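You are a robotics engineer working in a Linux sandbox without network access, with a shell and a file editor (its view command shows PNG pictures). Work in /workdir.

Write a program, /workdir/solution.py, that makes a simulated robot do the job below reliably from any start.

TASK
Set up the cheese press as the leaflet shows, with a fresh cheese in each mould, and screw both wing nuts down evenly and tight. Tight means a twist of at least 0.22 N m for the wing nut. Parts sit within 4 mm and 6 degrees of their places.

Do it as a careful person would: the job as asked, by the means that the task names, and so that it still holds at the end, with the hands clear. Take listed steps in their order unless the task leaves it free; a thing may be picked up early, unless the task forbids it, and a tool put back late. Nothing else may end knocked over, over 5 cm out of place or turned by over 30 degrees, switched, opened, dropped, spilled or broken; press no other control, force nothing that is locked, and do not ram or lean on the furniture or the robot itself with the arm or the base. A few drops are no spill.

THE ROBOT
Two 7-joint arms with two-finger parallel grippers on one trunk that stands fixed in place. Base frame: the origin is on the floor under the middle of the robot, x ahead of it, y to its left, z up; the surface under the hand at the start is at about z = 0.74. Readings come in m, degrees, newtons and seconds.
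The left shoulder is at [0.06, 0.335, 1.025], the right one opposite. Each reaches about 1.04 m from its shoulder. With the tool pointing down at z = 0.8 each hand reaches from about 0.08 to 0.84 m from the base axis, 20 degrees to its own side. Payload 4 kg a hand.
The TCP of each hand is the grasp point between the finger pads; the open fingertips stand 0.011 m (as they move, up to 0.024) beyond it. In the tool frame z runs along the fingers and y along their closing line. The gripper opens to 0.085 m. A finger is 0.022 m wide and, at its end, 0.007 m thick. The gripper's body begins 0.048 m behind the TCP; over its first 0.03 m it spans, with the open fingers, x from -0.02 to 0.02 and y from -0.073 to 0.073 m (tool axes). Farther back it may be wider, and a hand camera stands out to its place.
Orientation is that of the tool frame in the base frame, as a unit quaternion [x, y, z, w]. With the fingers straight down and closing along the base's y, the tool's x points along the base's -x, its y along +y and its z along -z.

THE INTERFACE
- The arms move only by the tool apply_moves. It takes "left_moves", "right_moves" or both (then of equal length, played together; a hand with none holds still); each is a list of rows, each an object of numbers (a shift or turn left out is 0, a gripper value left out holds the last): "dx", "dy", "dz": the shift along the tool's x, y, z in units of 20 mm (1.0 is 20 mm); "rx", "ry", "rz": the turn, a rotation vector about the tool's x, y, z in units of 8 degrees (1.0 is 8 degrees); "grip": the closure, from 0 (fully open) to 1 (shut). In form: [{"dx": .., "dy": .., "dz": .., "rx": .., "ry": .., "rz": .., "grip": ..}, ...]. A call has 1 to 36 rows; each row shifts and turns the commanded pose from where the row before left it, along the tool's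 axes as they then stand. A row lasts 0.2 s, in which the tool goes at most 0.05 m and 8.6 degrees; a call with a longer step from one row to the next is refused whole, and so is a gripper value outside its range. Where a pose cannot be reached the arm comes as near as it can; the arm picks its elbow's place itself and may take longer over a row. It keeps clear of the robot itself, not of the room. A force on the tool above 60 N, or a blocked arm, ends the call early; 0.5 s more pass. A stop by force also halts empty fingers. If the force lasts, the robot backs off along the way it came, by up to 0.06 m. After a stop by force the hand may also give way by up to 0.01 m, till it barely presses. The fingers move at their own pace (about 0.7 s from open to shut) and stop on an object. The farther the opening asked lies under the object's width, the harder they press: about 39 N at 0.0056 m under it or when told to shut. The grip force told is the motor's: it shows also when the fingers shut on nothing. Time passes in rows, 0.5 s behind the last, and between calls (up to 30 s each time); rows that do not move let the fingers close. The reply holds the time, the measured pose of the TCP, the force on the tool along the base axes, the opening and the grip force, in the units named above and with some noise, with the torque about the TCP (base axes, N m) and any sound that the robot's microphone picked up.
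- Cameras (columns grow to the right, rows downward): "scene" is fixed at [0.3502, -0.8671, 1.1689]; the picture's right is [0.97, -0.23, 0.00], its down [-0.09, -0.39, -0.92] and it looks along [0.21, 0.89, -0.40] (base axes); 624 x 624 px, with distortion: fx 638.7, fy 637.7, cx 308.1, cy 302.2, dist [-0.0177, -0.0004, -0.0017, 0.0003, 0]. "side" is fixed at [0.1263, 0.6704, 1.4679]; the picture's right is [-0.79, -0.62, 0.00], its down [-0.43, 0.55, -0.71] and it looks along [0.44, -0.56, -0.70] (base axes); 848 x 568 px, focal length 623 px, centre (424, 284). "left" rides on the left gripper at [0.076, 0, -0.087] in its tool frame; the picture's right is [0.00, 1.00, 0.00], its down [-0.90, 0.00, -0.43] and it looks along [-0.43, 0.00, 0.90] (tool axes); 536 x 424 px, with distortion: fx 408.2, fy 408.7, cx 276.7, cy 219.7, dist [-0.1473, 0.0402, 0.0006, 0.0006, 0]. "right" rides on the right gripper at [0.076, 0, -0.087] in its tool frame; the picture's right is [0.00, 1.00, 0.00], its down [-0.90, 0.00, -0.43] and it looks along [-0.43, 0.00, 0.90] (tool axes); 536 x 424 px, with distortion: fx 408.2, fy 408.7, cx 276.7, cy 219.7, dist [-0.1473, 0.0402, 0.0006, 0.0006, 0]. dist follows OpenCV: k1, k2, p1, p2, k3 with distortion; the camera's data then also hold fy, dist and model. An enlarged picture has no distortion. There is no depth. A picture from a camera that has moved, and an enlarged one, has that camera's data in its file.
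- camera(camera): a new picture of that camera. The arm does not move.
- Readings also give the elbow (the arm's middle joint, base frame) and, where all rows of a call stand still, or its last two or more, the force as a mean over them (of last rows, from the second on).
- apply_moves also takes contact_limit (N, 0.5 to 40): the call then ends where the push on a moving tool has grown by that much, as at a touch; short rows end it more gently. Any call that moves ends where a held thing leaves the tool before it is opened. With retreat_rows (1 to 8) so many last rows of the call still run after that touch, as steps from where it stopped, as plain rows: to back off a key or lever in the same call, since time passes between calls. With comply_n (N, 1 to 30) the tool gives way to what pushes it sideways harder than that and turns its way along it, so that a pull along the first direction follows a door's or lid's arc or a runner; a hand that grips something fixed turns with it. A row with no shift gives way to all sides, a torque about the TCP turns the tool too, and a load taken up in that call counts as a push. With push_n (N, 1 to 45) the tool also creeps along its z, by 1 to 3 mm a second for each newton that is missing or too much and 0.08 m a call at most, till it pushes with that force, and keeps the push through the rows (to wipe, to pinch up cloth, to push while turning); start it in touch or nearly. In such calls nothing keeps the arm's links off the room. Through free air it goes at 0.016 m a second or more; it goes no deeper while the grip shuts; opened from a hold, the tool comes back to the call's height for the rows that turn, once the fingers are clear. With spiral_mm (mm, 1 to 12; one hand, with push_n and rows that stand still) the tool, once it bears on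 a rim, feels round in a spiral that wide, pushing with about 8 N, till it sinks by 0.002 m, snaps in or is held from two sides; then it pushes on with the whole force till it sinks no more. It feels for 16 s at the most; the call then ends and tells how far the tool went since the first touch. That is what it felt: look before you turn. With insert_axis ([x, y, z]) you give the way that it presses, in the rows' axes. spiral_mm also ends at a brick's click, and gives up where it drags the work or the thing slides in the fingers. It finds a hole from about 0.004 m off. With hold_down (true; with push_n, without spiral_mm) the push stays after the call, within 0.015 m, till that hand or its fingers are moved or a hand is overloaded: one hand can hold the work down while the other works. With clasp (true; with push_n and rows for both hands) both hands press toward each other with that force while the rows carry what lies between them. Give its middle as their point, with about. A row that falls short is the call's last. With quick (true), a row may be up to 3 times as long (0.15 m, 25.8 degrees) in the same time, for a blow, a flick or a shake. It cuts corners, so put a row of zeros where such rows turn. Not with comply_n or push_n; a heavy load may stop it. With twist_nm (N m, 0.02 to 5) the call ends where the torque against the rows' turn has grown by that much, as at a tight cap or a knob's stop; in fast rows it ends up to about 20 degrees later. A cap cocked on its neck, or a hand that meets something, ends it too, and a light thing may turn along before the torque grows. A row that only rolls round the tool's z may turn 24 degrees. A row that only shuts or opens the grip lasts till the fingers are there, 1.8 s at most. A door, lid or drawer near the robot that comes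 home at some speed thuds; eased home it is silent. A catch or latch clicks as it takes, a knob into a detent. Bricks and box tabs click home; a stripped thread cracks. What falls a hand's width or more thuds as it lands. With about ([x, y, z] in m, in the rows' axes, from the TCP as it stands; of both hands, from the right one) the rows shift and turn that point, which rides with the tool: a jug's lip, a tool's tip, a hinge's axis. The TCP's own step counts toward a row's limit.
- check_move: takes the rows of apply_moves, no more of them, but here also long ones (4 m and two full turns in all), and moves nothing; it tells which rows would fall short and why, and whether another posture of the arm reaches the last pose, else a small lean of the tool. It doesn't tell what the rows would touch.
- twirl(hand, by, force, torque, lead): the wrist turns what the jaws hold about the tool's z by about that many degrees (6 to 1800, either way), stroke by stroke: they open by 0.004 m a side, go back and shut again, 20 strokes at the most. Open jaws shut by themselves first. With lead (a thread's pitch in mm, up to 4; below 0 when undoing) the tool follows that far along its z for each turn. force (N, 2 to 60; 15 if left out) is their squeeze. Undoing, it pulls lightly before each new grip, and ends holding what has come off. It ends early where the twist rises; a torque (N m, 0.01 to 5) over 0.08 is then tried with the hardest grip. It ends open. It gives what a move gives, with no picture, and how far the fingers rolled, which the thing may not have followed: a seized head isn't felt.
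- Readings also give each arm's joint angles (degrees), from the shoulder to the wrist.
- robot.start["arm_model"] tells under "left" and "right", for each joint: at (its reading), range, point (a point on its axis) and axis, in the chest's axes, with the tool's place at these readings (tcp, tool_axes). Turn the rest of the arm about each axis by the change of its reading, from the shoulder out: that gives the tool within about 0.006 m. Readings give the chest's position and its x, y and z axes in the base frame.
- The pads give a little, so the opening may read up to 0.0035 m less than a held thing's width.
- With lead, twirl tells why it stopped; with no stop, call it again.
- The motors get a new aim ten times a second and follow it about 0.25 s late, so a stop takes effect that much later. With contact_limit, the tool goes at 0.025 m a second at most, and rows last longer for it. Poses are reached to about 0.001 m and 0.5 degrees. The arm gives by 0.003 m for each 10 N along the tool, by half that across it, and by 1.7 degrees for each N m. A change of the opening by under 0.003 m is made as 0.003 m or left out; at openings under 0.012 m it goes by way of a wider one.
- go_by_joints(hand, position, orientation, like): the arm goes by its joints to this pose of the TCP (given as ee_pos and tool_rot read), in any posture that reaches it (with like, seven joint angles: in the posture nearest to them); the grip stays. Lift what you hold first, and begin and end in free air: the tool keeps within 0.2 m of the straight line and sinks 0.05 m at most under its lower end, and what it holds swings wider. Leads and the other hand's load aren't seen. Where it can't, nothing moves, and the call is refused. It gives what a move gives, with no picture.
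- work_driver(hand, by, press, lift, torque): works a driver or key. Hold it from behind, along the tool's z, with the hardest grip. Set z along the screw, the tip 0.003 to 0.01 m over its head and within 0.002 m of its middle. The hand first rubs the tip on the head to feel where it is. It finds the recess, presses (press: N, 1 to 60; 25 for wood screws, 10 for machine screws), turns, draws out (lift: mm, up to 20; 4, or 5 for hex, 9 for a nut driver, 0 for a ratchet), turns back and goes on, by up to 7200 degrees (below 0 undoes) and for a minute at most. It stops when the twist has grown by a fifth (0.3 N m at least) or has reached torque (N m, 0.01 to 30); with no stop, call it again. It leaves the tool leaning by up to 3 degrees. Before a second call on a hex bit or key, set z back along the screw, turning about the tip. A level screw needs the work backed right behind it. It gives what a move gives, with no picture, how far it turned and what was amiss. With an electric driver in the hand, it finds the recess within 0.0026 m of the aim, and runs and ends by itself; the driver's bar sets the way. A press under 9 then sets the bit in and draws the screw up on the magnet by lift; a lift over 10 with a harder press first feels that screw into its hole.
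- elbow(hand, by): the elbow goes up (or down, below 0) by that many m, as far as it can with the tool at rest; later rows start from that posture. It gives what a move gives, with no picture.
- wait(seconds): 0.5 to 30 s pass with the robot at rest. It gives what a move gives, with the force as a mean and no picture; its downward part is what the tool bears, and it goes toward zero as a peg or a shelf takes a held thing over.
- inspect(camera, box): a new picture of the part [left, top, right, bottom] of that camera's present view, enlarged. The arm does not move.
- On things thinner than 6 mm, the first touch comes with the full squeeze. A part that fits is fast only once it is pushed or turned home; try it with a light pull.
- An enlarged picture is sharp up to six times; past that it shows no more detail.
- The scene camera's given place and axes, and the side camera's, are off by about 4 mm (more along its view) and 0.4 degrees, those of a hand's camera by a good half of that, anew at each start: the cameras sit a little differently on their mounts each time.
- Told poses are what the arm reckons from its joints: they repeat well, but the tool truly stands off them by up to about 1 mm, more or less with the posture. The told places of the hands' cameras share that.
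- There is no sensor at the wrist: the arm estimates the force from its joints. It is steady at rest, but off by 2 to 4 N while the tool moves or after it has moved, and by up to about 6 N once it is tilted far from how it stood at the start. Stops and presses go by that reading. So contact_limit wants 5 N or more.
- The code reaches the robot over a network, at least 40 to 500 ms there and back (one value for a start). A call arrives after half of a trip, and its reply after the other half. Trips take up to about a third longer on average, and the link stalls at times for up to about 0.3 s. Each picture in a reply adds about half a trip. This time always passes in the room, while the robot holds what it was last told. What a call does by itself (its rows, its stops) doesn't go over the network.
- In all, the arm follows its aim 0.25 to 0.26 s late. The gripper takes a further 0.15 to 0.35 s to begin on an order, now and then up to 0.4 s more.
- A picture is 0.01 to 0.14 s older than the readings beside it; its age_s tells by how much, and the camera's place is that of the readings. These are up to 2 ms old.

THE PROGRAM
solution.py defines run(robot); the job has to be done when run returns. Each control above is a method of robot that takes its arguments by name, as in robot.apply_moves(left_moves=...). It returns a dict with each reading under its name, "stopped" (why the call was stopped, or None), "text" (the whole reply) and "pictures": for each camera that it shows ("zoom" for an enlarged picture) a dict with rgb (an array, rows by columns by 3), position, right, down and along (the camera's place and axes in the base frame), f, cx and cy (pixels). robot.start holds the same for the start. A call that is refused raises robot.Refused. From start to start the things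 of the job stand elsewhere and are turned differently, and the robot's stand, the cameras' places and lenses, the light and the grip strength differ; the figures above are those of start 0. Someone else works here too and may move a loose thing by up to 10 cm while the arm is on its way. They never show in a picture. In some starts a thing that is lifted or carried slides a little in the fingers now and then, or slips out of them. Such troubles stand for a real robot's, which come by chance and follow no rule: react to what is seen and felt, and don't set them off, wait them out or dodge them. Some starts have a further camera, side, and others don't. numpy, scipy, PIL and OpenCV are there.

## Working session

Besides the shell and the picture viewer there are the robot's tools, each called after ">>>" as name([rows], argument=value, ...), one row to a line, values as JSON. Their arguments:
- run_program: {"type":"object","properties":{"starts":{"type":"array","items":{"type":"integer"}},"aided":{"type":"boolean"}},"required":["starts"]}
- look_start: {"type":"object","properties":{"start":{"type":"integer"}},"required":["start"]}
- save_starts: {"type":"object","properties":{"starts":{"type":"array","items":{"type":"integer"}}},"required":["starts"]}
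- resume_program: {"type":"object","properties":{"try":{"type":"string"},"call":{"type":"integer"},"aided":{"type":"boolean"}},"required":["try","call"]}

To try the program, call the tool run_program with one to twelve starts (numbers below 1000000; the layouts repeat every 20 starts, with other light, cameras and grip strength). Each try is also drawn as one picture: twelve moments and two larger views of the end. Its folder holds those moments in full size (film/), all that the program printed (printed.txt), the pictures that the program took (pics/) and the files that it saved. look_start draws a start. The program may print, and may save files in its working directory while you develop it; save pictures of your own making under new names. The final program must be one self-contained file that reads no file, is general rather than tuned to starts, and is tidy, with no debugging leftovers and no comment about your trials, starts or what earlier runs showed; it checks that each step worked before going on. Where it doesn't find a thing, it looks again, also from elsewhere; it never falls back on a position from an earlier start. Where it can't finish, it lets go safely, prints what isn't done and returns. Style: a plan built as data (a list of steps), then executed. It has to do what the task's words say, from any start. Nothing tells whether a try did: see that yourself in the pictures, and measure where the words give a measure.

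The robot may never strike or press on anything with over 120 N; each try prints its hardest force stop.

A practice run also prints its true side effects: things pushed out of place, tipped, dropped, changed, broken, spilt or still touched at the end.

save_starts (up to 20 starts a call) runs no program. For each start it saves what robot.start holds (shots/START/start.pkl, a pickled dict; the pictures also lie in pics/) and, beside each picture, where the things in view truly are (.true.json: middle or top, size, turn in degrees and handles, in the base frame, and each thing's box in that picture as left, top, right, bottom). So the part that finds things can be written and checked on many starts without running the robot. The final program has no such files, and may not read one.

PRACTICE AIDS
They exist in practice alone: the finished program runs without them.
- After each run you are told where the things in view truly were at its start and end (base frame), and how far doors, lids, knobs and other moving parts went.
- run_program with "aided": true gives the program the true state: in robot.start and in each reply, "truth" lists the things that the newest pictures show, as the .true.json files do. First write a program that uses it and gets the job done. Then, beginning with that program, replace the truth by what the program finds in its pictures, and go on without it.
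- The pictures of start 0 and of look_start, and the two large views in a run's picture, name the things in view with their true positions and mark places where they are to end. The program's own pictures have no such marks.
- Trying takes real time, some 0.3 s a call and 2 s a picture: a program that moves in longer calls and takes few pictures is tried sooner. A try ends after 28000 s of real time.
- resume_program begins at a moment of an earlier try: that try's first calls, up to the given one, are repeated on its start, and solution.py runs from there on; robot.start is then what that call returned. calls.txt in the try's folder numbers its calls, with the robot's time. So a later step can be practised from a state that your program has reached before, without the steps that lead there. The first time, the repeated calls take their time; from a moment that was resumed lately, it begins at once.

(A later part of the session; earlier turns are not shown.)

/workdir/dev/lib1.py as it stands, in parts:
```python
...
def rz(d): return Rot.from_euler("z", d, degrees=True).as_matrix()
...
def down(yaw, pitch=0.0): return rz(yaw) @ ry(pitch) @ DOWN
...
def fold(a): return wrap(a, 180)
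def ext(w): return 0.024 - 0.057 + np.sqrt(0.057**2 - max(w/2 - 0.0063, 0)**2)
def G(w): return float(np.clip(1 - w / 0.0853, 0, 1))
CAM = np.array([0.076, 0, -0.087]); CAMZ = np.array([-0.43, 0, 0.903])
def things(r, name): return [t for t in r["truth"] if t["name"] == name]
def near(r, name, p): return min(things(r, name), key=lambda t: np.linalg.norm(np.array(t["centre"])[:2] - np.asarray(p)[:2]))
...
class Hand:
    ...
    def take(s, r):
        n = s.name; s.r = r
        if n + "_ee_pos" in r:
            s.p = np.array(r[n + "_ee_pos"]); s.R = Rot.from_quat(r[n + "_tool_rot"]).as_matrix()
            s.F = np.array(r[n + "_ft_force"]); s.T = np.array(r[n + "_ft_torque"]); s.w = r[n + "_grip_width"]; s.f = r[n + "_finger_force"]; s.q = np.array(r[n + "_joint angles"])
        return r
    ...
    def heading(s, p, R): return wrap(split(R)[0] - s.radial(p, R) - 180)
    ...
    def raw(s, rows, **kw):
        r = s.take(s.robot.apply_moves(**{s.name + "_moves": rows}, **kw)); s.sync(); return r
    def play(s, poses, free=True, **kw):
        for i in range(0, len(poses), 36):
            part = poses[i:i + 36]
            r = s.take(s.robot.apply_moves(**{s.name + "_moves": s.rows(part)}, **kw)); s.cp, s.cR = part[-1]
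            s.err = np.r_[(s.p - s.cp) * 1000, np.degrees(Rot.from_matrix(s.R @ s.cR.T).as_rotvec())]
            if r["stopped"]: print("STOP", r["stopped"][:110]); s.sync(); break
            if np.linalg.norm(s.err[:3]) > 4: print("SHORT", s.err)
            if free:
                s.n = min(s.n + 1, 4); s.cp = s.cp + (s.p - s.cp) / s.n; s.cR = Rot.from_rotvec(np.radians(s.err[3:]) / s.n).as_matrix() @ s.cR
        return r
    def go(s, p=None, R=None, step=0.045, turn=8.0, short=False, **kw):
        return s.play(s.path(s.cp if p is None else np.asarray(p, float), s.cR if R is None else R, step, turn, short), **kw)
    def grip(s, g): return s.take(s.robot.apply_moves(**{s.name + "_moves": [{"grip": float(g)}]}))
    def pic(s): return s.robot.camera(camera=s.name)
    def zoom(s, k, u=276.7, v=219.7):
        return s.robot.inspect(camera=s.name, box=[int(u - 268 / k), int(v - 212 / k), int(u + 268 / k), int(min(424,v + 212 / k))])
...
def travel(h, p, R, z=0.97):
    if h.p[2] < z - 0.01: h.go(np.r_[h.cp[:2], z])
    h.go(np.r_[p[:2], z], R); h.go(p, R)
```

```bash
cd /workdir; cut -c1-170 runs/007_start0/printed.txt | head -48; awk 'NR>212 && NR<275 {printf "%s:%s ", $1,$2}' runs/007_start0/calls.txt
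```

```text
   err [-0.4     0.9     0.7328  0.0439  0.1059  0.0776]
gripped pusher block p [ 0.6996 -0.2483  0.7731] F [ 1.   0.5 -1.9] T [-0.01  0.24 -0.1 ] w 0.0377 f 39.6 q7 104.9 t 267.6
STOP stopped in row 5 (right hand): the held thing left the tool; the commanded pose is now the measured one
    {'name': 'pusher block', 'centre': [0.7, -0.249, 0.755], 'size': [0.038, 0.038, 0.03], 'yaw': 60.0, 'tilt': 0, 'foot_top_z': [0.74, 0.77]}
   err [0.     0.4    0.2328 0.0439 0.1059 0.0776]
gripped pusher block p [ 0.7003 -0.2487  0.7731] F [ 0.5  0.  -0.4] T [ 0.14  0.05 -0.16] w 0.0 f 31.1 q7 105.3 t 279.0
    {'name': 'pusher block', 'centre': [0.774, -0.303, 0.755], 'size': [0.038, 0.038, 0.03], 'yaw': 60.0, 'tilt': 0, 'foot_top_z': [0.74, 0.77]}
SHORT [-25.3     17.5      0.      -0.0438  -0.1058  -0.0282]
SHORT [-18.2     12.9     -0.5672  -0.0438  -0.1058  -0.0282]
SHORT [-13.5      9.3     -0.4672  -0.0438  -0.1058  -0.0282]
   err [-13.5      9.3     -0.4672  -0.0438  -0.1058  -0.0282]
gripped pusher block p [ 0.7604 -0.2936  0.7723] F [-0.7  0.4  1.1] T [-0.03  0.01 -0.22] w 0.0 f 31.3 q7 118.7 t 290.6
SHORT [-10.025    6.975    0.5496  -0.0767  -0.1852  -0.0212]
    {'name': 'pusher block', 'centre': [0.782, -0.316, 0.755], 'size': [0.038, 0.038, 0.03], 'yaw': 61.0, 'tilt': 0, 'foot_top_z': [0.74, 0.77]}
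SHORT [ -9.8187   5.1313 -20.2      0.2161  -0.3763  -0.0156]
SHORT [-22.6     19.6    -20.4      0.0545  -0.7666  -0.0282]
SHORT [-15.3     14.7    -14.8672  -0.0514  -0.7227  -0.0282]
SHORT [-11.1     10.4    -10.9672   0.124   -0.2994  -0.0282]
   err [-11.1     10.4    -10.9672   0.124   -0.2994  -0.0282]
gripped pusher block p [ 0.7711 -0.3058  0.763 ] F [0.2 0.1 0.2] T [-0.07  0.05 -0.08] w 0.0368 f 38.1 q7 121.9 t 300.9
SHORT [-8.625   8.3    -8.1254  0.031  -0.0748 -0.0212]
    {'name': 'pusher block', 'centre': [0.781, -0.316, 0.794], 'size': [0.038, 0.038, 0.03], 'yaw': 62.0, 'tilt': 0, 'foot_top_z': [0.779, 0.809]}
SHORT [ -8.5688   6.525  -67.8      0.3151  -0.5493   0.0901]
SHORT [ -6.4      4.3    -51.7      0.147   -0.5538  -0.0497]
SHORT [ -3.1      4.2    -27.8      0.1041  -0.6601  -0.3052]
    hover pusher block uv [31.7682 13.5565] z [0.829, 0.884] yaw 58.0 tilt 46
STOP stopped in row 3 (right hand): the force on the tool changed by as much as was asked; the commanded pose now l
   placed dz 11.399999999999967 dF [  2.6   0.8 -13.1] xy [-0.0033  0.0041]
    down pusher block uv [31.7682 13.5565] z [0.83, 0.885] yaw 58.0 tilt 47
    END pusher block uv [31.7857 12.5566] z [0.83, 0.885] yaw 58.0 tilt 48
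   err [-0.2    -0.2     0.1328 -0.1679  0.1936  0.3332]
gripped pusher block p [ 0.5338 -0.2704  0.7739] F [-1.2  1.1  1.1] T [-0.14 -0.08  0.03] w 0.0377 f 38.3 q7 90.2 t 321.5
    {'name': 'pusher block', 'centre': [0.534, -0.271, 0.795], 'size': [0.038, 0.038, 0.03], 'yaw': -80.0, 'tilt': 0, 'foot_top_z': [0.78, 0.81]}
    hover pusher block uv [-47.0277   1.1794] z [0.874, 0.905] yaw -79.0 tilt 0
   placed dz -0.09999999999987796 dF [-0.6 -0.2  4.2] xy [ 0.0006 -0.0005]
    down pusher block uv [-47.0277   1.1794] z [0.834, 0.864] yaw -79.0 tilt 0
    END pusher block uv [-47.0452   2.1793] z [0.834, 0.864] yaw -79.0 tilt 0
SHORT [-30.2      9.4     -0.6     -2.971  -11.0364  45.5275]
SHORT [ 1.6    12.9     3.0949 -2.247  -8.2136 34.0225]
SHORT [ 6.5     9.9    17.1949 -1.4564 -6.3644 25.7952]
   err [ 6.5     9.9    17.1949 -1.4564 -6.3644 25.7952]
gripped crossbar p [ 0.7632 -0.0543  0.7857] F [-0.1  0.7 13.7] T [ 0.17 -0.21 -0.08] w 0.0 f 31.2 q7 -80.6 t 345.8
SHORT [ 1.875   8.025  -2.1039 -1.1948 -4.484  18.9697]
    {'name': 'crossbar', 'centre': [0.766, -0.009, 0.75], 'size': [0.276, 0.034, 0.02], 'yaw': 88.0, 'tilt': 0, 'foot_top_z': [0.74, 0.76]}
SHORT [ -6.1937   6.1187 -71.7     -0.7428  -4.0759  14.1343]
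SHORT [-16.155    3.6695 -65.8     -1.4641  -5.9642  21.8417]
SHORT [ -0.355    3.5695 -48.1051  -0.9859  -4.4732  16.1582]
SHORT [-2.855   1.5695 -7.2051 -0.7703 -2.4098 12.3151]
213:255.1 214:258.2 215:259.6 216:262.3 217:263.9 218:263.9 219:266.3 220:267.6 221:269.1 222:269.1 223:270.7 224:272.9 225:274.4 226:275.7 227:275.8 228:277.4 229:279.0 230:280.5 231:280.6 232:282.2 233:283.6 234:285.1 235:286.9 236:286.9 237:288.5 238:290.6 239:292.1 240:292.2 241:293.8 242:295.5 243:296.2 244:297.9 245:298.0 246:299.6 247:300.9 248:302.5 249:302.6 250:304.1 251:307.1 252:308.1 253:308.1 254:309.3 255:310.5 256:311.7 257:311.7 258:312.9 259:316.1 260:318.2 261:318.3 262:319.9 263:321.5 264:323.3 265:323.3 266:324.9 267:326.8 268:327.9 269:328.0 270:330.8 271:332.0 272:333.3 273:333.4 274:334.6 
```

```bash
cd /workdir; sed -i 's/print("SHORT", s.err)/print("SHORT", s.err); s.sync(); break/' dev/lib1.py; cat > dev/e6.py <<'EOF'
def run(robot):
    L, H = Hand(robot, "left"), Hand(robot, "right")
    s = H.r
    B = things(s, "cheese press base")[0]; b = np.array(B["centre"])[:2]; by = fold(B["yaw"] - 90)
    U = rz(by)[:2, 1]
    L.go([0.42, 0.4, 1.0], down(90))
    t = min(things(s, "wing nut"), key=lambda t: t["centre"][0]); u = rz(t["yaw"] - 90)[:, 0]
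    c = np.array(t["centre"]) + u * 0.002; yaw = t["yaw"] + 90
    def nut(tag):
        t = near(H.r, "wing nut", H.p); print(tag, t["centre"], t["foot_top_z"], "yaw", t["yaw"], "tilt", t["tilt"], "| F", H.F, "T", H.T, "w", H.w, "p", H.p, "t", H.r["clock"]); return t
    R = down(yaw - 180, 50); a, bb = 0.0045, 0.006
    print("tool z", R[:, 2], "u", u, "heading", H.heading(c, R))
    off = np.array([-0.011 + bb, 0, ext(0.048) - a]); p = c - R @ off
    H.grip(G(0.06)); travel(H, p + [0, 0, 0.04], R, 0.9); H.pic(); H.go(p, R, step=0.008); nut("at nut"); print(H.err); H.grip(1); nut("grip"); H.pic()
    H.go(p + [0, 0, 0.05], step=0.01); H.pic(); nut("lifted")
    R2 = down(yaw - 180, -40); c2 = np.r_[c[:2], 0.74 + 0.0135]; p2 = c2 - R2 @ off
    H.go(p2 + [0, 0, 0.05], R2); H.pic(); nut("turned")
    H.go(p2 - [0, 0, 0.001], step=0.004, contact_limit=6, free=False); nut("down"); print(H.p - p2)
    H.grip(G(0.06)); nut("open"); H.go(p2 + [0, 0, 0.06], R2); H.pic(); t = nut("left")
    c = np.array(t["centre"]); yaw = fold(t["yaw"] - 90 + 60) - 60; R = down(yaw)
    p = np.r_[c[:2], 0.745 + ext(0.048)]
    H.go(p + [0, 0, 0.05], R); H.pic(); H.go(p, step=0.008); H.grip(1); nut("regrip"); z0 = H.p[2]; H.go(p + [0, 0, 0.04], step=0.01); H.pic(); nut("lifted")
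    rod = b - 0.115 * U; R = down(-20); p = np.r_[rod, z0 + 0.158]
    travel(H, p + [0, 0, 0.01], R, 0.96); H.pic(); nut("over rod"); print(rod)
    H.go(p - [0, 0, 0.012], step=0.002, contact_limit=5, free=False); nut("touch"); H.pic()
EOF
cat dev/lib1.py dev/e6.py > solution.py
```

```text
(no output)
```

>>> run_program(starts=[0], aided=true)

```text
start 0: the program ran to its end; ended at 46 s after 29 calls; force stops 0; side effects: cp nut1 is still touched; picture: runs/008_start0/film.png
truly, at the start (base frame, m): cheese press base middle [0.609, 0.029, 0.819], turned -89.0 degrees; whey pan middle [0.471, 0.118, 0.75], turned -93.0 degrees; draining board middle [0.448, -0.094, 0.758], turned -96.0 degrees; cheese mould middle [0.457, 0.278, 0.765], turned -74.0 degrees; fresh cheese middle [0.504, 0.411, 0.762], turned -9.0 degrees; follower middle [0.749, 0.202, 0.755], turned -89.0 degrees; pusher block middle [0.7, -0.249, 0.755], turned 70.0 degrees; washer middle [0.609, -0.221, 0.759], turned -87.0 degrees; cheese mould middle [0.598, 0.394, 0.765], turned -21.0 degrees; fresh cheese middle [0.583, 0.232, 0.762], turned -120.0 degrees; follower middle [0.429, 0.428, 0.755], turned 78.0 degrees; pusher block middle [0.534, -0.27, 0.755], turned -80.0 degrees; washer middle [0.611, -0.271, 0.759], turned -87.0 degrees; crossbar middle [0.751, -0.016, 0.75], turned 90.0 degrees; wing nut middle [0.715, -0.353, 0.749], turned 65.0 degrees; wing nut middle [0.536, -0.405, 0.749], turned 165.0 degrees
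truly, at the end (base frame, m): cheese press base middle [0.609, 0.029, 0.819], turned -89.0 degrees; whey pan middle [0.471, 0.118, 0.75], turned -93.0 degrees; draining board middle [0.448, -0.094, 0.758], turned -96.0 degrees; cheese mould middle [0.457, 0.278, 0.765], turned -74.0 degrees; fresh cheese middle [0.504, 0.411, 0.762], turned -9.0 degrees; follower middle [0.749, 0.202, 0.755], turned -89.0 degrees; pusher block middle [0.7, -0.249, 0.755], turned 70.0 degrees; washer middle [0.609, -0.221, 0.759], turned -87.0 degrees; cheese mould middle [0.598, 0.394, 0.765], turned -21.0 degrees; fresh cheese middle [0.583, 0.232, 0.762], turned -120.0 degrees; follower middle [0.429, 0.428, 0.755], turned 78.0 degrees; pusher block middle [0.534, -0.27, 0.755], turned -80.0 degrees; washer middle [0.611, -0.271, 0.759], turned -87.0 degrees; crossbar middle [0.751, -0.016, 0.75], turned 90.0 degrees; wing nut middle [0.715, -0.353, 0.749], turned 65.0 degrees; wing nut middle [0.611, -0.086, 0.909], turned -110.0 degrees
tool z [-0.1983 -0.7399 -0.6428] u [0.2588 0.9659 0.    ] heading -121.65149307638274
at nut [0.536, -0.405, 0.749] [0.74, 0.758] yaw 165.0 tilt 90 | F [ 0.8 -1.9  1.6] T [ 0.37  0.06 -0.58] w 0.0603 p [ 0.5387 -0.3936  0.7642] t 15.7
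[-0.2933  0.2287  0.6467 -0.0229  0.0074  0.206 ]
grip [0.536, -0.405, 0.749] [0.74, 0.758] yaw 165.0 tilt 90 | F [ 0.5 -1.7  1.7] T [ 0.34  0.02 -0.53] w 0.0481 p [ 0.5386 -0.3936  0.7643] t 17.3
lifted [0.536, -0.405, 0.798] [0.789, 0.807] yaw 165.0 tilt 90 | F [ 2.8 -1.6 -1.7] T [ 0.05  0.22 -0.81] w 0.0481 p [ 0.539  -0.3939  0.8137] t 19.0
turned [0.537, -0.403, 0.803] [0.791, 0.814] yaw 165.0 tilt 0 | F [ 0.2 -0.2 -2.2] T [0.34 0.18 0.04] w 0.0481 p [ 0.5328 -0.417   0.8141] t 22.0
STOP stopped in row 13 (right hand): the force on the tool changed by as much as was asked; the commanded pose now 
down [0.536, -0.402, 0.752] [0.741, 0.764] yaw 165.0 tilt 0 | F [-1.1 -0.7  2.8] T [-0.11  0.17  0.05] w 0.0481 p [ 0.5326 -0.4164  0.7636] t 25.6
[-0.0002  0.0007  0.0005]
open [0.536, -0.402, 0.751] [0.74, 0.763] yaw 165.0 tilt 0 | F [-0.8 -0.5  2.3] T [-0.11  0.18  0.04] w 0.0603 p [ 0.5326 -0.4164  0.7637] t 26.8
left [0.536, -0.402, 0.751] [0.74, 0.763] yaw 165.0 tilt 0 | F [-0.2  1.8 -0.9] T [ 0.01  0.2  -0.07] w 0.0603 p [ 0.5325 -0.4175  0.8234] t 27.8
regrip [0.536, -0.402, 0.752] [0.74, 0.763] yaw 165.0 tilt 0 | F [ 0.5 -1.1  0.2] T [ 0.16  0.15 -0.11] w 0.0476 p [ 0.5363 -0.4019  0.7669] t 37.0
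lifted [0.536, -0.402, 0.791] [0.78, 0.803] yaw 165.0 tilt 0 | F [ 1.1  0.8 -2.4] T [-0.13  0.15 -0.11] w 0.0476 p [ 0.5364 -0.4021  0.8064] t 38.3
over rod [0.611, -0.087, 0.921] [0.909, 0.932] yaw -110.0 tilt 0 | F [-0.4 -0.2 -0.7] T [ 0.08  0.03 -0.1 ] w 0.0476 p [ 0.611  -0.0864  0.9357] t 44.0
[ 0.611 -0.086]
STOP stopped in row 7 (right hand): the force on the tool changed by as much as was asked; the commanded pose now l
touch [0.611, -0.086, 0.909] [0.898, 0.921] yaw -110.0 tilt 0 | F [-0.6  1.1  1.7] T [-0.1  -0.02 -0.05] w 0.0476 p [ 0.6116 -0.0855  0.9246] t 46.2
```

```bash
cd /workdir; cat > dev/e7.py <<'EOF'
def run(robot):
    H = Hand(robot, "right")
    def nut(tag):
        t = near(H.r, "wing nut", H.p); print(tag, t["centre"], t["foot_top_z"], t["yaw"], t["tilt"], "| F", H.F, "T", H.T, "w", H.w, "p", H.p, "q7", H.q[6], "t", H.r["clock"], H.r["stopped"], H.r.get("sound"), H.r.get("heard")); return t
    keys = set(H.r)
    nut("start")
    for i in range(6):
        H.raw([{"rz": 1.875}] * 3, push_n=4); nut("turn")
        for k in set(H.r) - keys: print("  NEW", k, H.r[k])
    H.raw([{"dz": -0.05}] * 2, contact_limit=6); nut("pull")
    H.raw([{"dz": 0.05}] * 2, contact_limit=6); nut("back")
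    H.grip(G(0.06)); nut("open"); H.raw([{"rz": -2.8125}] * 8); nut("back"); H.grip(1); nut("shut")
    for i in range(2):
        H.raw([{"rz": 2.8125}] * 8, twist_nm=0.2); nut("turn")
        H.grip(G(0.06)); nut("open"); H.raw([{"rz": -2.8125}] * 8); H.grip(1); nut("shut")
    r = H.take(robot.twirl(hand="right", by=720, lead=1.25, force=20)); nut("twirl"); print({k: v for k, v in r.items() if k not in keys})
    H.pic()
EOF
cat dev/lib1.py dev/e7.py > solution.py; tail -2 runs/008_start0/calls.txt
```

```text
28 46.2 s apply_moves
29 46.3 s camera
```

>>> resume_program(try="008_start0", call=28, aided=true)

```text
start 0: the program ran to its end; ended at 140 s after 21 calls; force stops 0; side effects: none; picture: runs/009_start0/film.png
truly, at the start (base frame, m): cheese press base middle [0.609, 0.029, 0.819], turned -89.0 degrees; whey pan middle [0.471, 0.118, 0.75], turned -93.0 degrees; draining board middle [0.448, -0.094, 0.758], turned -96.0 degrees; cheese mould middle [0.457, 0.278, 0.765], turned -74.0 degrees; fresh cheese middle [0.504, 0.411, 0.762], turned -9.0 degrees; follower middle [0.749, 0.202, 0.755], turned -89.0 degrees; pusher block middle [0.7, -0.249, 0.755], turned 70.0 degrees; washer middle [0.609, -0.221, 0.759], turned -87.0 degrees; cheese mould middle [0.598, 0.394, 0.765], turned -21.0 degrees; fresh cheese middle [0.583, 0.232, 0.762], turned -120.0 degrees; follower middle [0.429, 0.428, 0.755], turned 78.0 degrees; pusher block middle [0.534, -0.27, 0.755], turned -80.0 degrees; washer middle [0.611, -0.271, 0.759], turned -87.0 degrees; crossbar middle [0.751, -0.016, 0.75], turned 90.0 degrees; wing nut middle [0.715, -0.353, 0.749], turned 65.0 degrees; wing nut middle [0.536, -0.405, 0.749], turned 165.0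 degrees
truly, at the end (base frame, m): cheese press base middle [0.608, 0.028, 0.819], turned -89.0 degrees; whey pan middle [0.471, 0.118, 0.75], turned -93.0 degrees; draining board middle [0.448, -0.094, 0.758], turned -96.0 degrees; cheese mould middle [0.457, 0.278, 0.765], turned -74.0 degrees; fresh cheese middle [0.504, 0.411, 0.762], turned -9.0 degrees; follower middle [0.749, 0.202, 0.755], turned -89.0 degrees; pusher block middle [0.7, -0.249, 0.755], turned 70.0 degrees; washer middle [0.609, -0.221, 0.759], turned -87.0 degrees; cheese mould middle [0.598, 0.394, 0.765], turned -21.0 degrees; fresh cheese middle [0.583, 0.232, 0.762], turned -120.0 degrees; follower middle [0.429, 0.428, 0.755], turned 78.0 degrees; pusher block middle [0.534, -0.27, 0.755], turned -80.0 degrees; washer middle [0.611, -0.271, 0.759], turned -87.0 degrees; crossbar middle [0.751, -0.016, 0.75], turned 90.0 degrees; wing nut middle [0.715, -0.353, 0.749], turned 65.0 degrees; wing nut middle [0.609, -0.087, 0.902], turned -20.0 degrees
70.0 0 | F [-0.6 -1.   4.1] T [0.05 0.18 0.02] w 0.0476 p [ 0.6109 -0.0861  0.9213] q7 -59.8 t 53.1 None None None
turn [0.611, -0.086, 0.906] [0.894, 0.917] 25.0 0 | F [-1.1  0.9  3.5] T [-0.15  0.12 -0.01] w 0.0476 p [ 0.611  -0.0859  0.921 ] q7 -99.8 t 54.9 None None None
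turn [0.611, -0.086, 0.905] [0.894, 0.917] -20.0 0 | F [ 1.1 -0.2  2.9] T [ 0.11  0.16 -0.06] w 0.0476 p [ 0.6111 -0.0859  0.9209] q7 -139.4 t 56.6 None None None
pull [0.611, -0.086, 0.905] [0.894, 0.917] -20.0 0 | F [ 1.7  0.3 -2. ] T [ 0.13  0.13 -0.12] w 0.0476 p [ 0.6111 -0.0859  0.9209] q7 -139.3 t 57.7 None None None
back [0.611, -0.086, 0.905] [0.894, 0.917] -20.0 0 | F [ 0.9 -0.1 -0.2] T [ 0.15  0.13 -0.14] w 0.0476 p [ 0.6111 -0.0859  0.9209] q7 -139.3 t 59.4 None None None
open [0.611, -0.086, 0.905] [0.894, 0.917] -20.0 0 | F [0.9 0.1 0. ] T [ 0.13  0.15 -0.1 ] w 0.06 p [ 0.6111 -0.0859  0.9209] q7 -139.3 t 60.6 None None None
back [0.611, -0.086, 0.905] [0.894, 0.917] -20.0 0 | F [-1.2  1.1  0.4] T [-0.1  -0.09 -0.12] w 0.06 p [ 0.6117 -0.0867  0.9208] q7 20.9 t 64.0 None None None
shut [0.611, -0.086, 0.905] [0.894, 0.917] -20.0 0 | F [-0.8  1.1  0.3] T [-0.09  0.03 -0.15] w 0.0476 p [ 0.6112 -0.0862  0.9208] q7 20.8 t 65.9 None None None
turn [0.611, -0.086, 0.905] [0.894, 0.917] 160.0 0 | F [-1.  -0.4 -1.6] T [ 0.08 -0.09 -0.28] w 0.0476 p [ 0.6114 -0.0862  0.9202] q7 -102.9 t 70.7 None None None
open [0.611, -0.087, 0.905] [0.893, 0.916] 160.0 0 | F [-2.2 -0.6  2.2] T [ 0.22 -0.21 -0.2 ] w 0.06 p [ 0.6114 -0.0859  0.9212] q7 -102.9 t 72.6 None None None
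shut [0.612, -0.087, 0.905] [0.893, 0.916] 160.0 0 | F [ 0.4 -0.2 -0.7] T [ 0.07  0.06 -0.11] w 0.0476 p [ 0.6114 -0.0862  0.9211] q7 20.4 t 77.3 None None None
turn [0.611, -0.087, 0.904] [0.893, 0.916] -20.0 0 | F [-0.5 -2.8 -0.4] T [-0.1  -0.04  0.02] w 0.0476 p [ 0.6113 -0.0867  0.9204] q7 -102.7 t 80.1 None None None
open [0.611, -0.087, 0.904] [0.893, 0.916] -21.0 0 | F [-0.6  1.1 -0.9] T [-0.01 -0.04 -0.04] w 0.0603 p [ 0.6113 -0.0866  0.9206] q7 -103.1 t 82.1 None None None
shut [0.612, -0.087, 0.904] [0.893, 0.916] -21.0 0 | F [ 0.7  0.4 -0.2] T [ 0.08  0.15 -0.17] w 0.0476 p [ 0.6117 -0.0863  0.9204] q7 19.8 t 87.6 None None None
twirl [0.609, -0.087, 0.902] [0.89, 0.913] -20.0 0 | F [-0.5  0.4  0.9] T [ 0.05 -0.03 -0.01] w 0.0699 p [ 0.6088 -0.0872  0.9172] q7 -125.9 t 139.7 None None None
{'left_mean force': [-0.45, -0.51, 0.14], 'right_mean force': [-0.43, 0.7, 1.09], 'fingers rolled': 720.0, 'strokes': 5}
```

```bash
cd /workdir; head -7 runs/009_start0/printed.txt | cut -c1-230
```

```text
start [0.611, -0.086, 0.909] [0.898, 0.921] -110.0 0 | F [-0.6  1.1  1.7] T [-0.1  -0.02 -0.05] w 0.0476 p [ 0.6114 -0.0856  0.9246] q7 105.3 t 46.2 stopped in row 7 (right hand): the force on the tool changed by as much as was as
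turn [0.611, -0.086, 0.906] [0.895, 0.918] -155.0 0 | F [-1.  -1.4  2.1] T [ 0.19 -0.11 -0.02] w 0.0476 p [ 0.6111 -0.0863  0.9218] q7 62.7 t 47.9 None None None
turn [0.611, -0.086, 0.906] [0.895, 0.918] 160.0 0 | F [-0.2 -2.1  4.7] T [ 0.24  0.16 -0.01] w 0.0476 p [ 0.611  -0.0863  0.9216] q7 21.0 t 49.7 None None None
turn [0.611, -0.086, 0.906] [0.894, 0.917] 115.0 0 | F [-0.5  2.5  1.5] T [-0.36  0.02 -0.06] w 0.0476 p [ 0.6109 -0.0862  0.9215] q7 -19.3 t 51.4 None None None
turn [0.611, -0.086, 0.906] [0.894, 0.917] 70.0 0 | F [-0.6 -1.   4.1] T [0.05 0.18 0.02] w 0.0476 p [ 0.6109 -0.0861  0.9213] q7 -59.8 t 53.1 None None None
turn [0.611, -0.086, 0.906] [0.894, 0.917] 25.0 0 | F [-1.1  0.9  3.5] T [-0.15  0.12 -0.01] w 0.0476 p [ 0.611  -0.0859  0.921 ] q7 -99.8 t 54.9 None None None
turn [0.611, -0.086, 0.905] [0.894, 0.917] -20.0 0 | F [ 1.1 -0.2  2.9] T [ 0.11  0.16 -0.06] w 0.0476 p [ 0.6111 -0.0859  0.9209] q7 -139.4 t 56.6 None None None
```

```bash
cd /workdir
cat > dev/e8.py <<'EOF'
def run(robot):
    L, H = Hand(robot, "left"), Hand(robot, "right"); log = []
    def keep(tag, h, r):
        log.append(dict(tag=tag, hand=h.name, pic=list(r["pictures"].values())[0], p=h.p, R=h.R, w=h.w, q=h.q))
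    R = down(180, 25.5)
    for h in (L, H):
        h.go(np.r_[h.p[:2], 1.09])
    for h in (L, H):
        for x, y in ((0.40, 0.14), (0.68, 0.14), (0.68, 0.42), (0.40, 0.42)):
            h.go(np.array([x, y * h.side, 1.19]) - R @ CAM, R); keep("survey", h, h.pic())
        for w in (0.0, 0.02, 0.04):
            h.grip(G(w)); keep("fingers", h, h.zoom(2.6, 276.7, 310))
        h.grip(0)
    pickle.dump((log, robot.start["truth"]), open("log.pkl", "wb"))
EOF
cat dev/lib1.py dev/e8.py > solution.py
```

```text
(no output)
```

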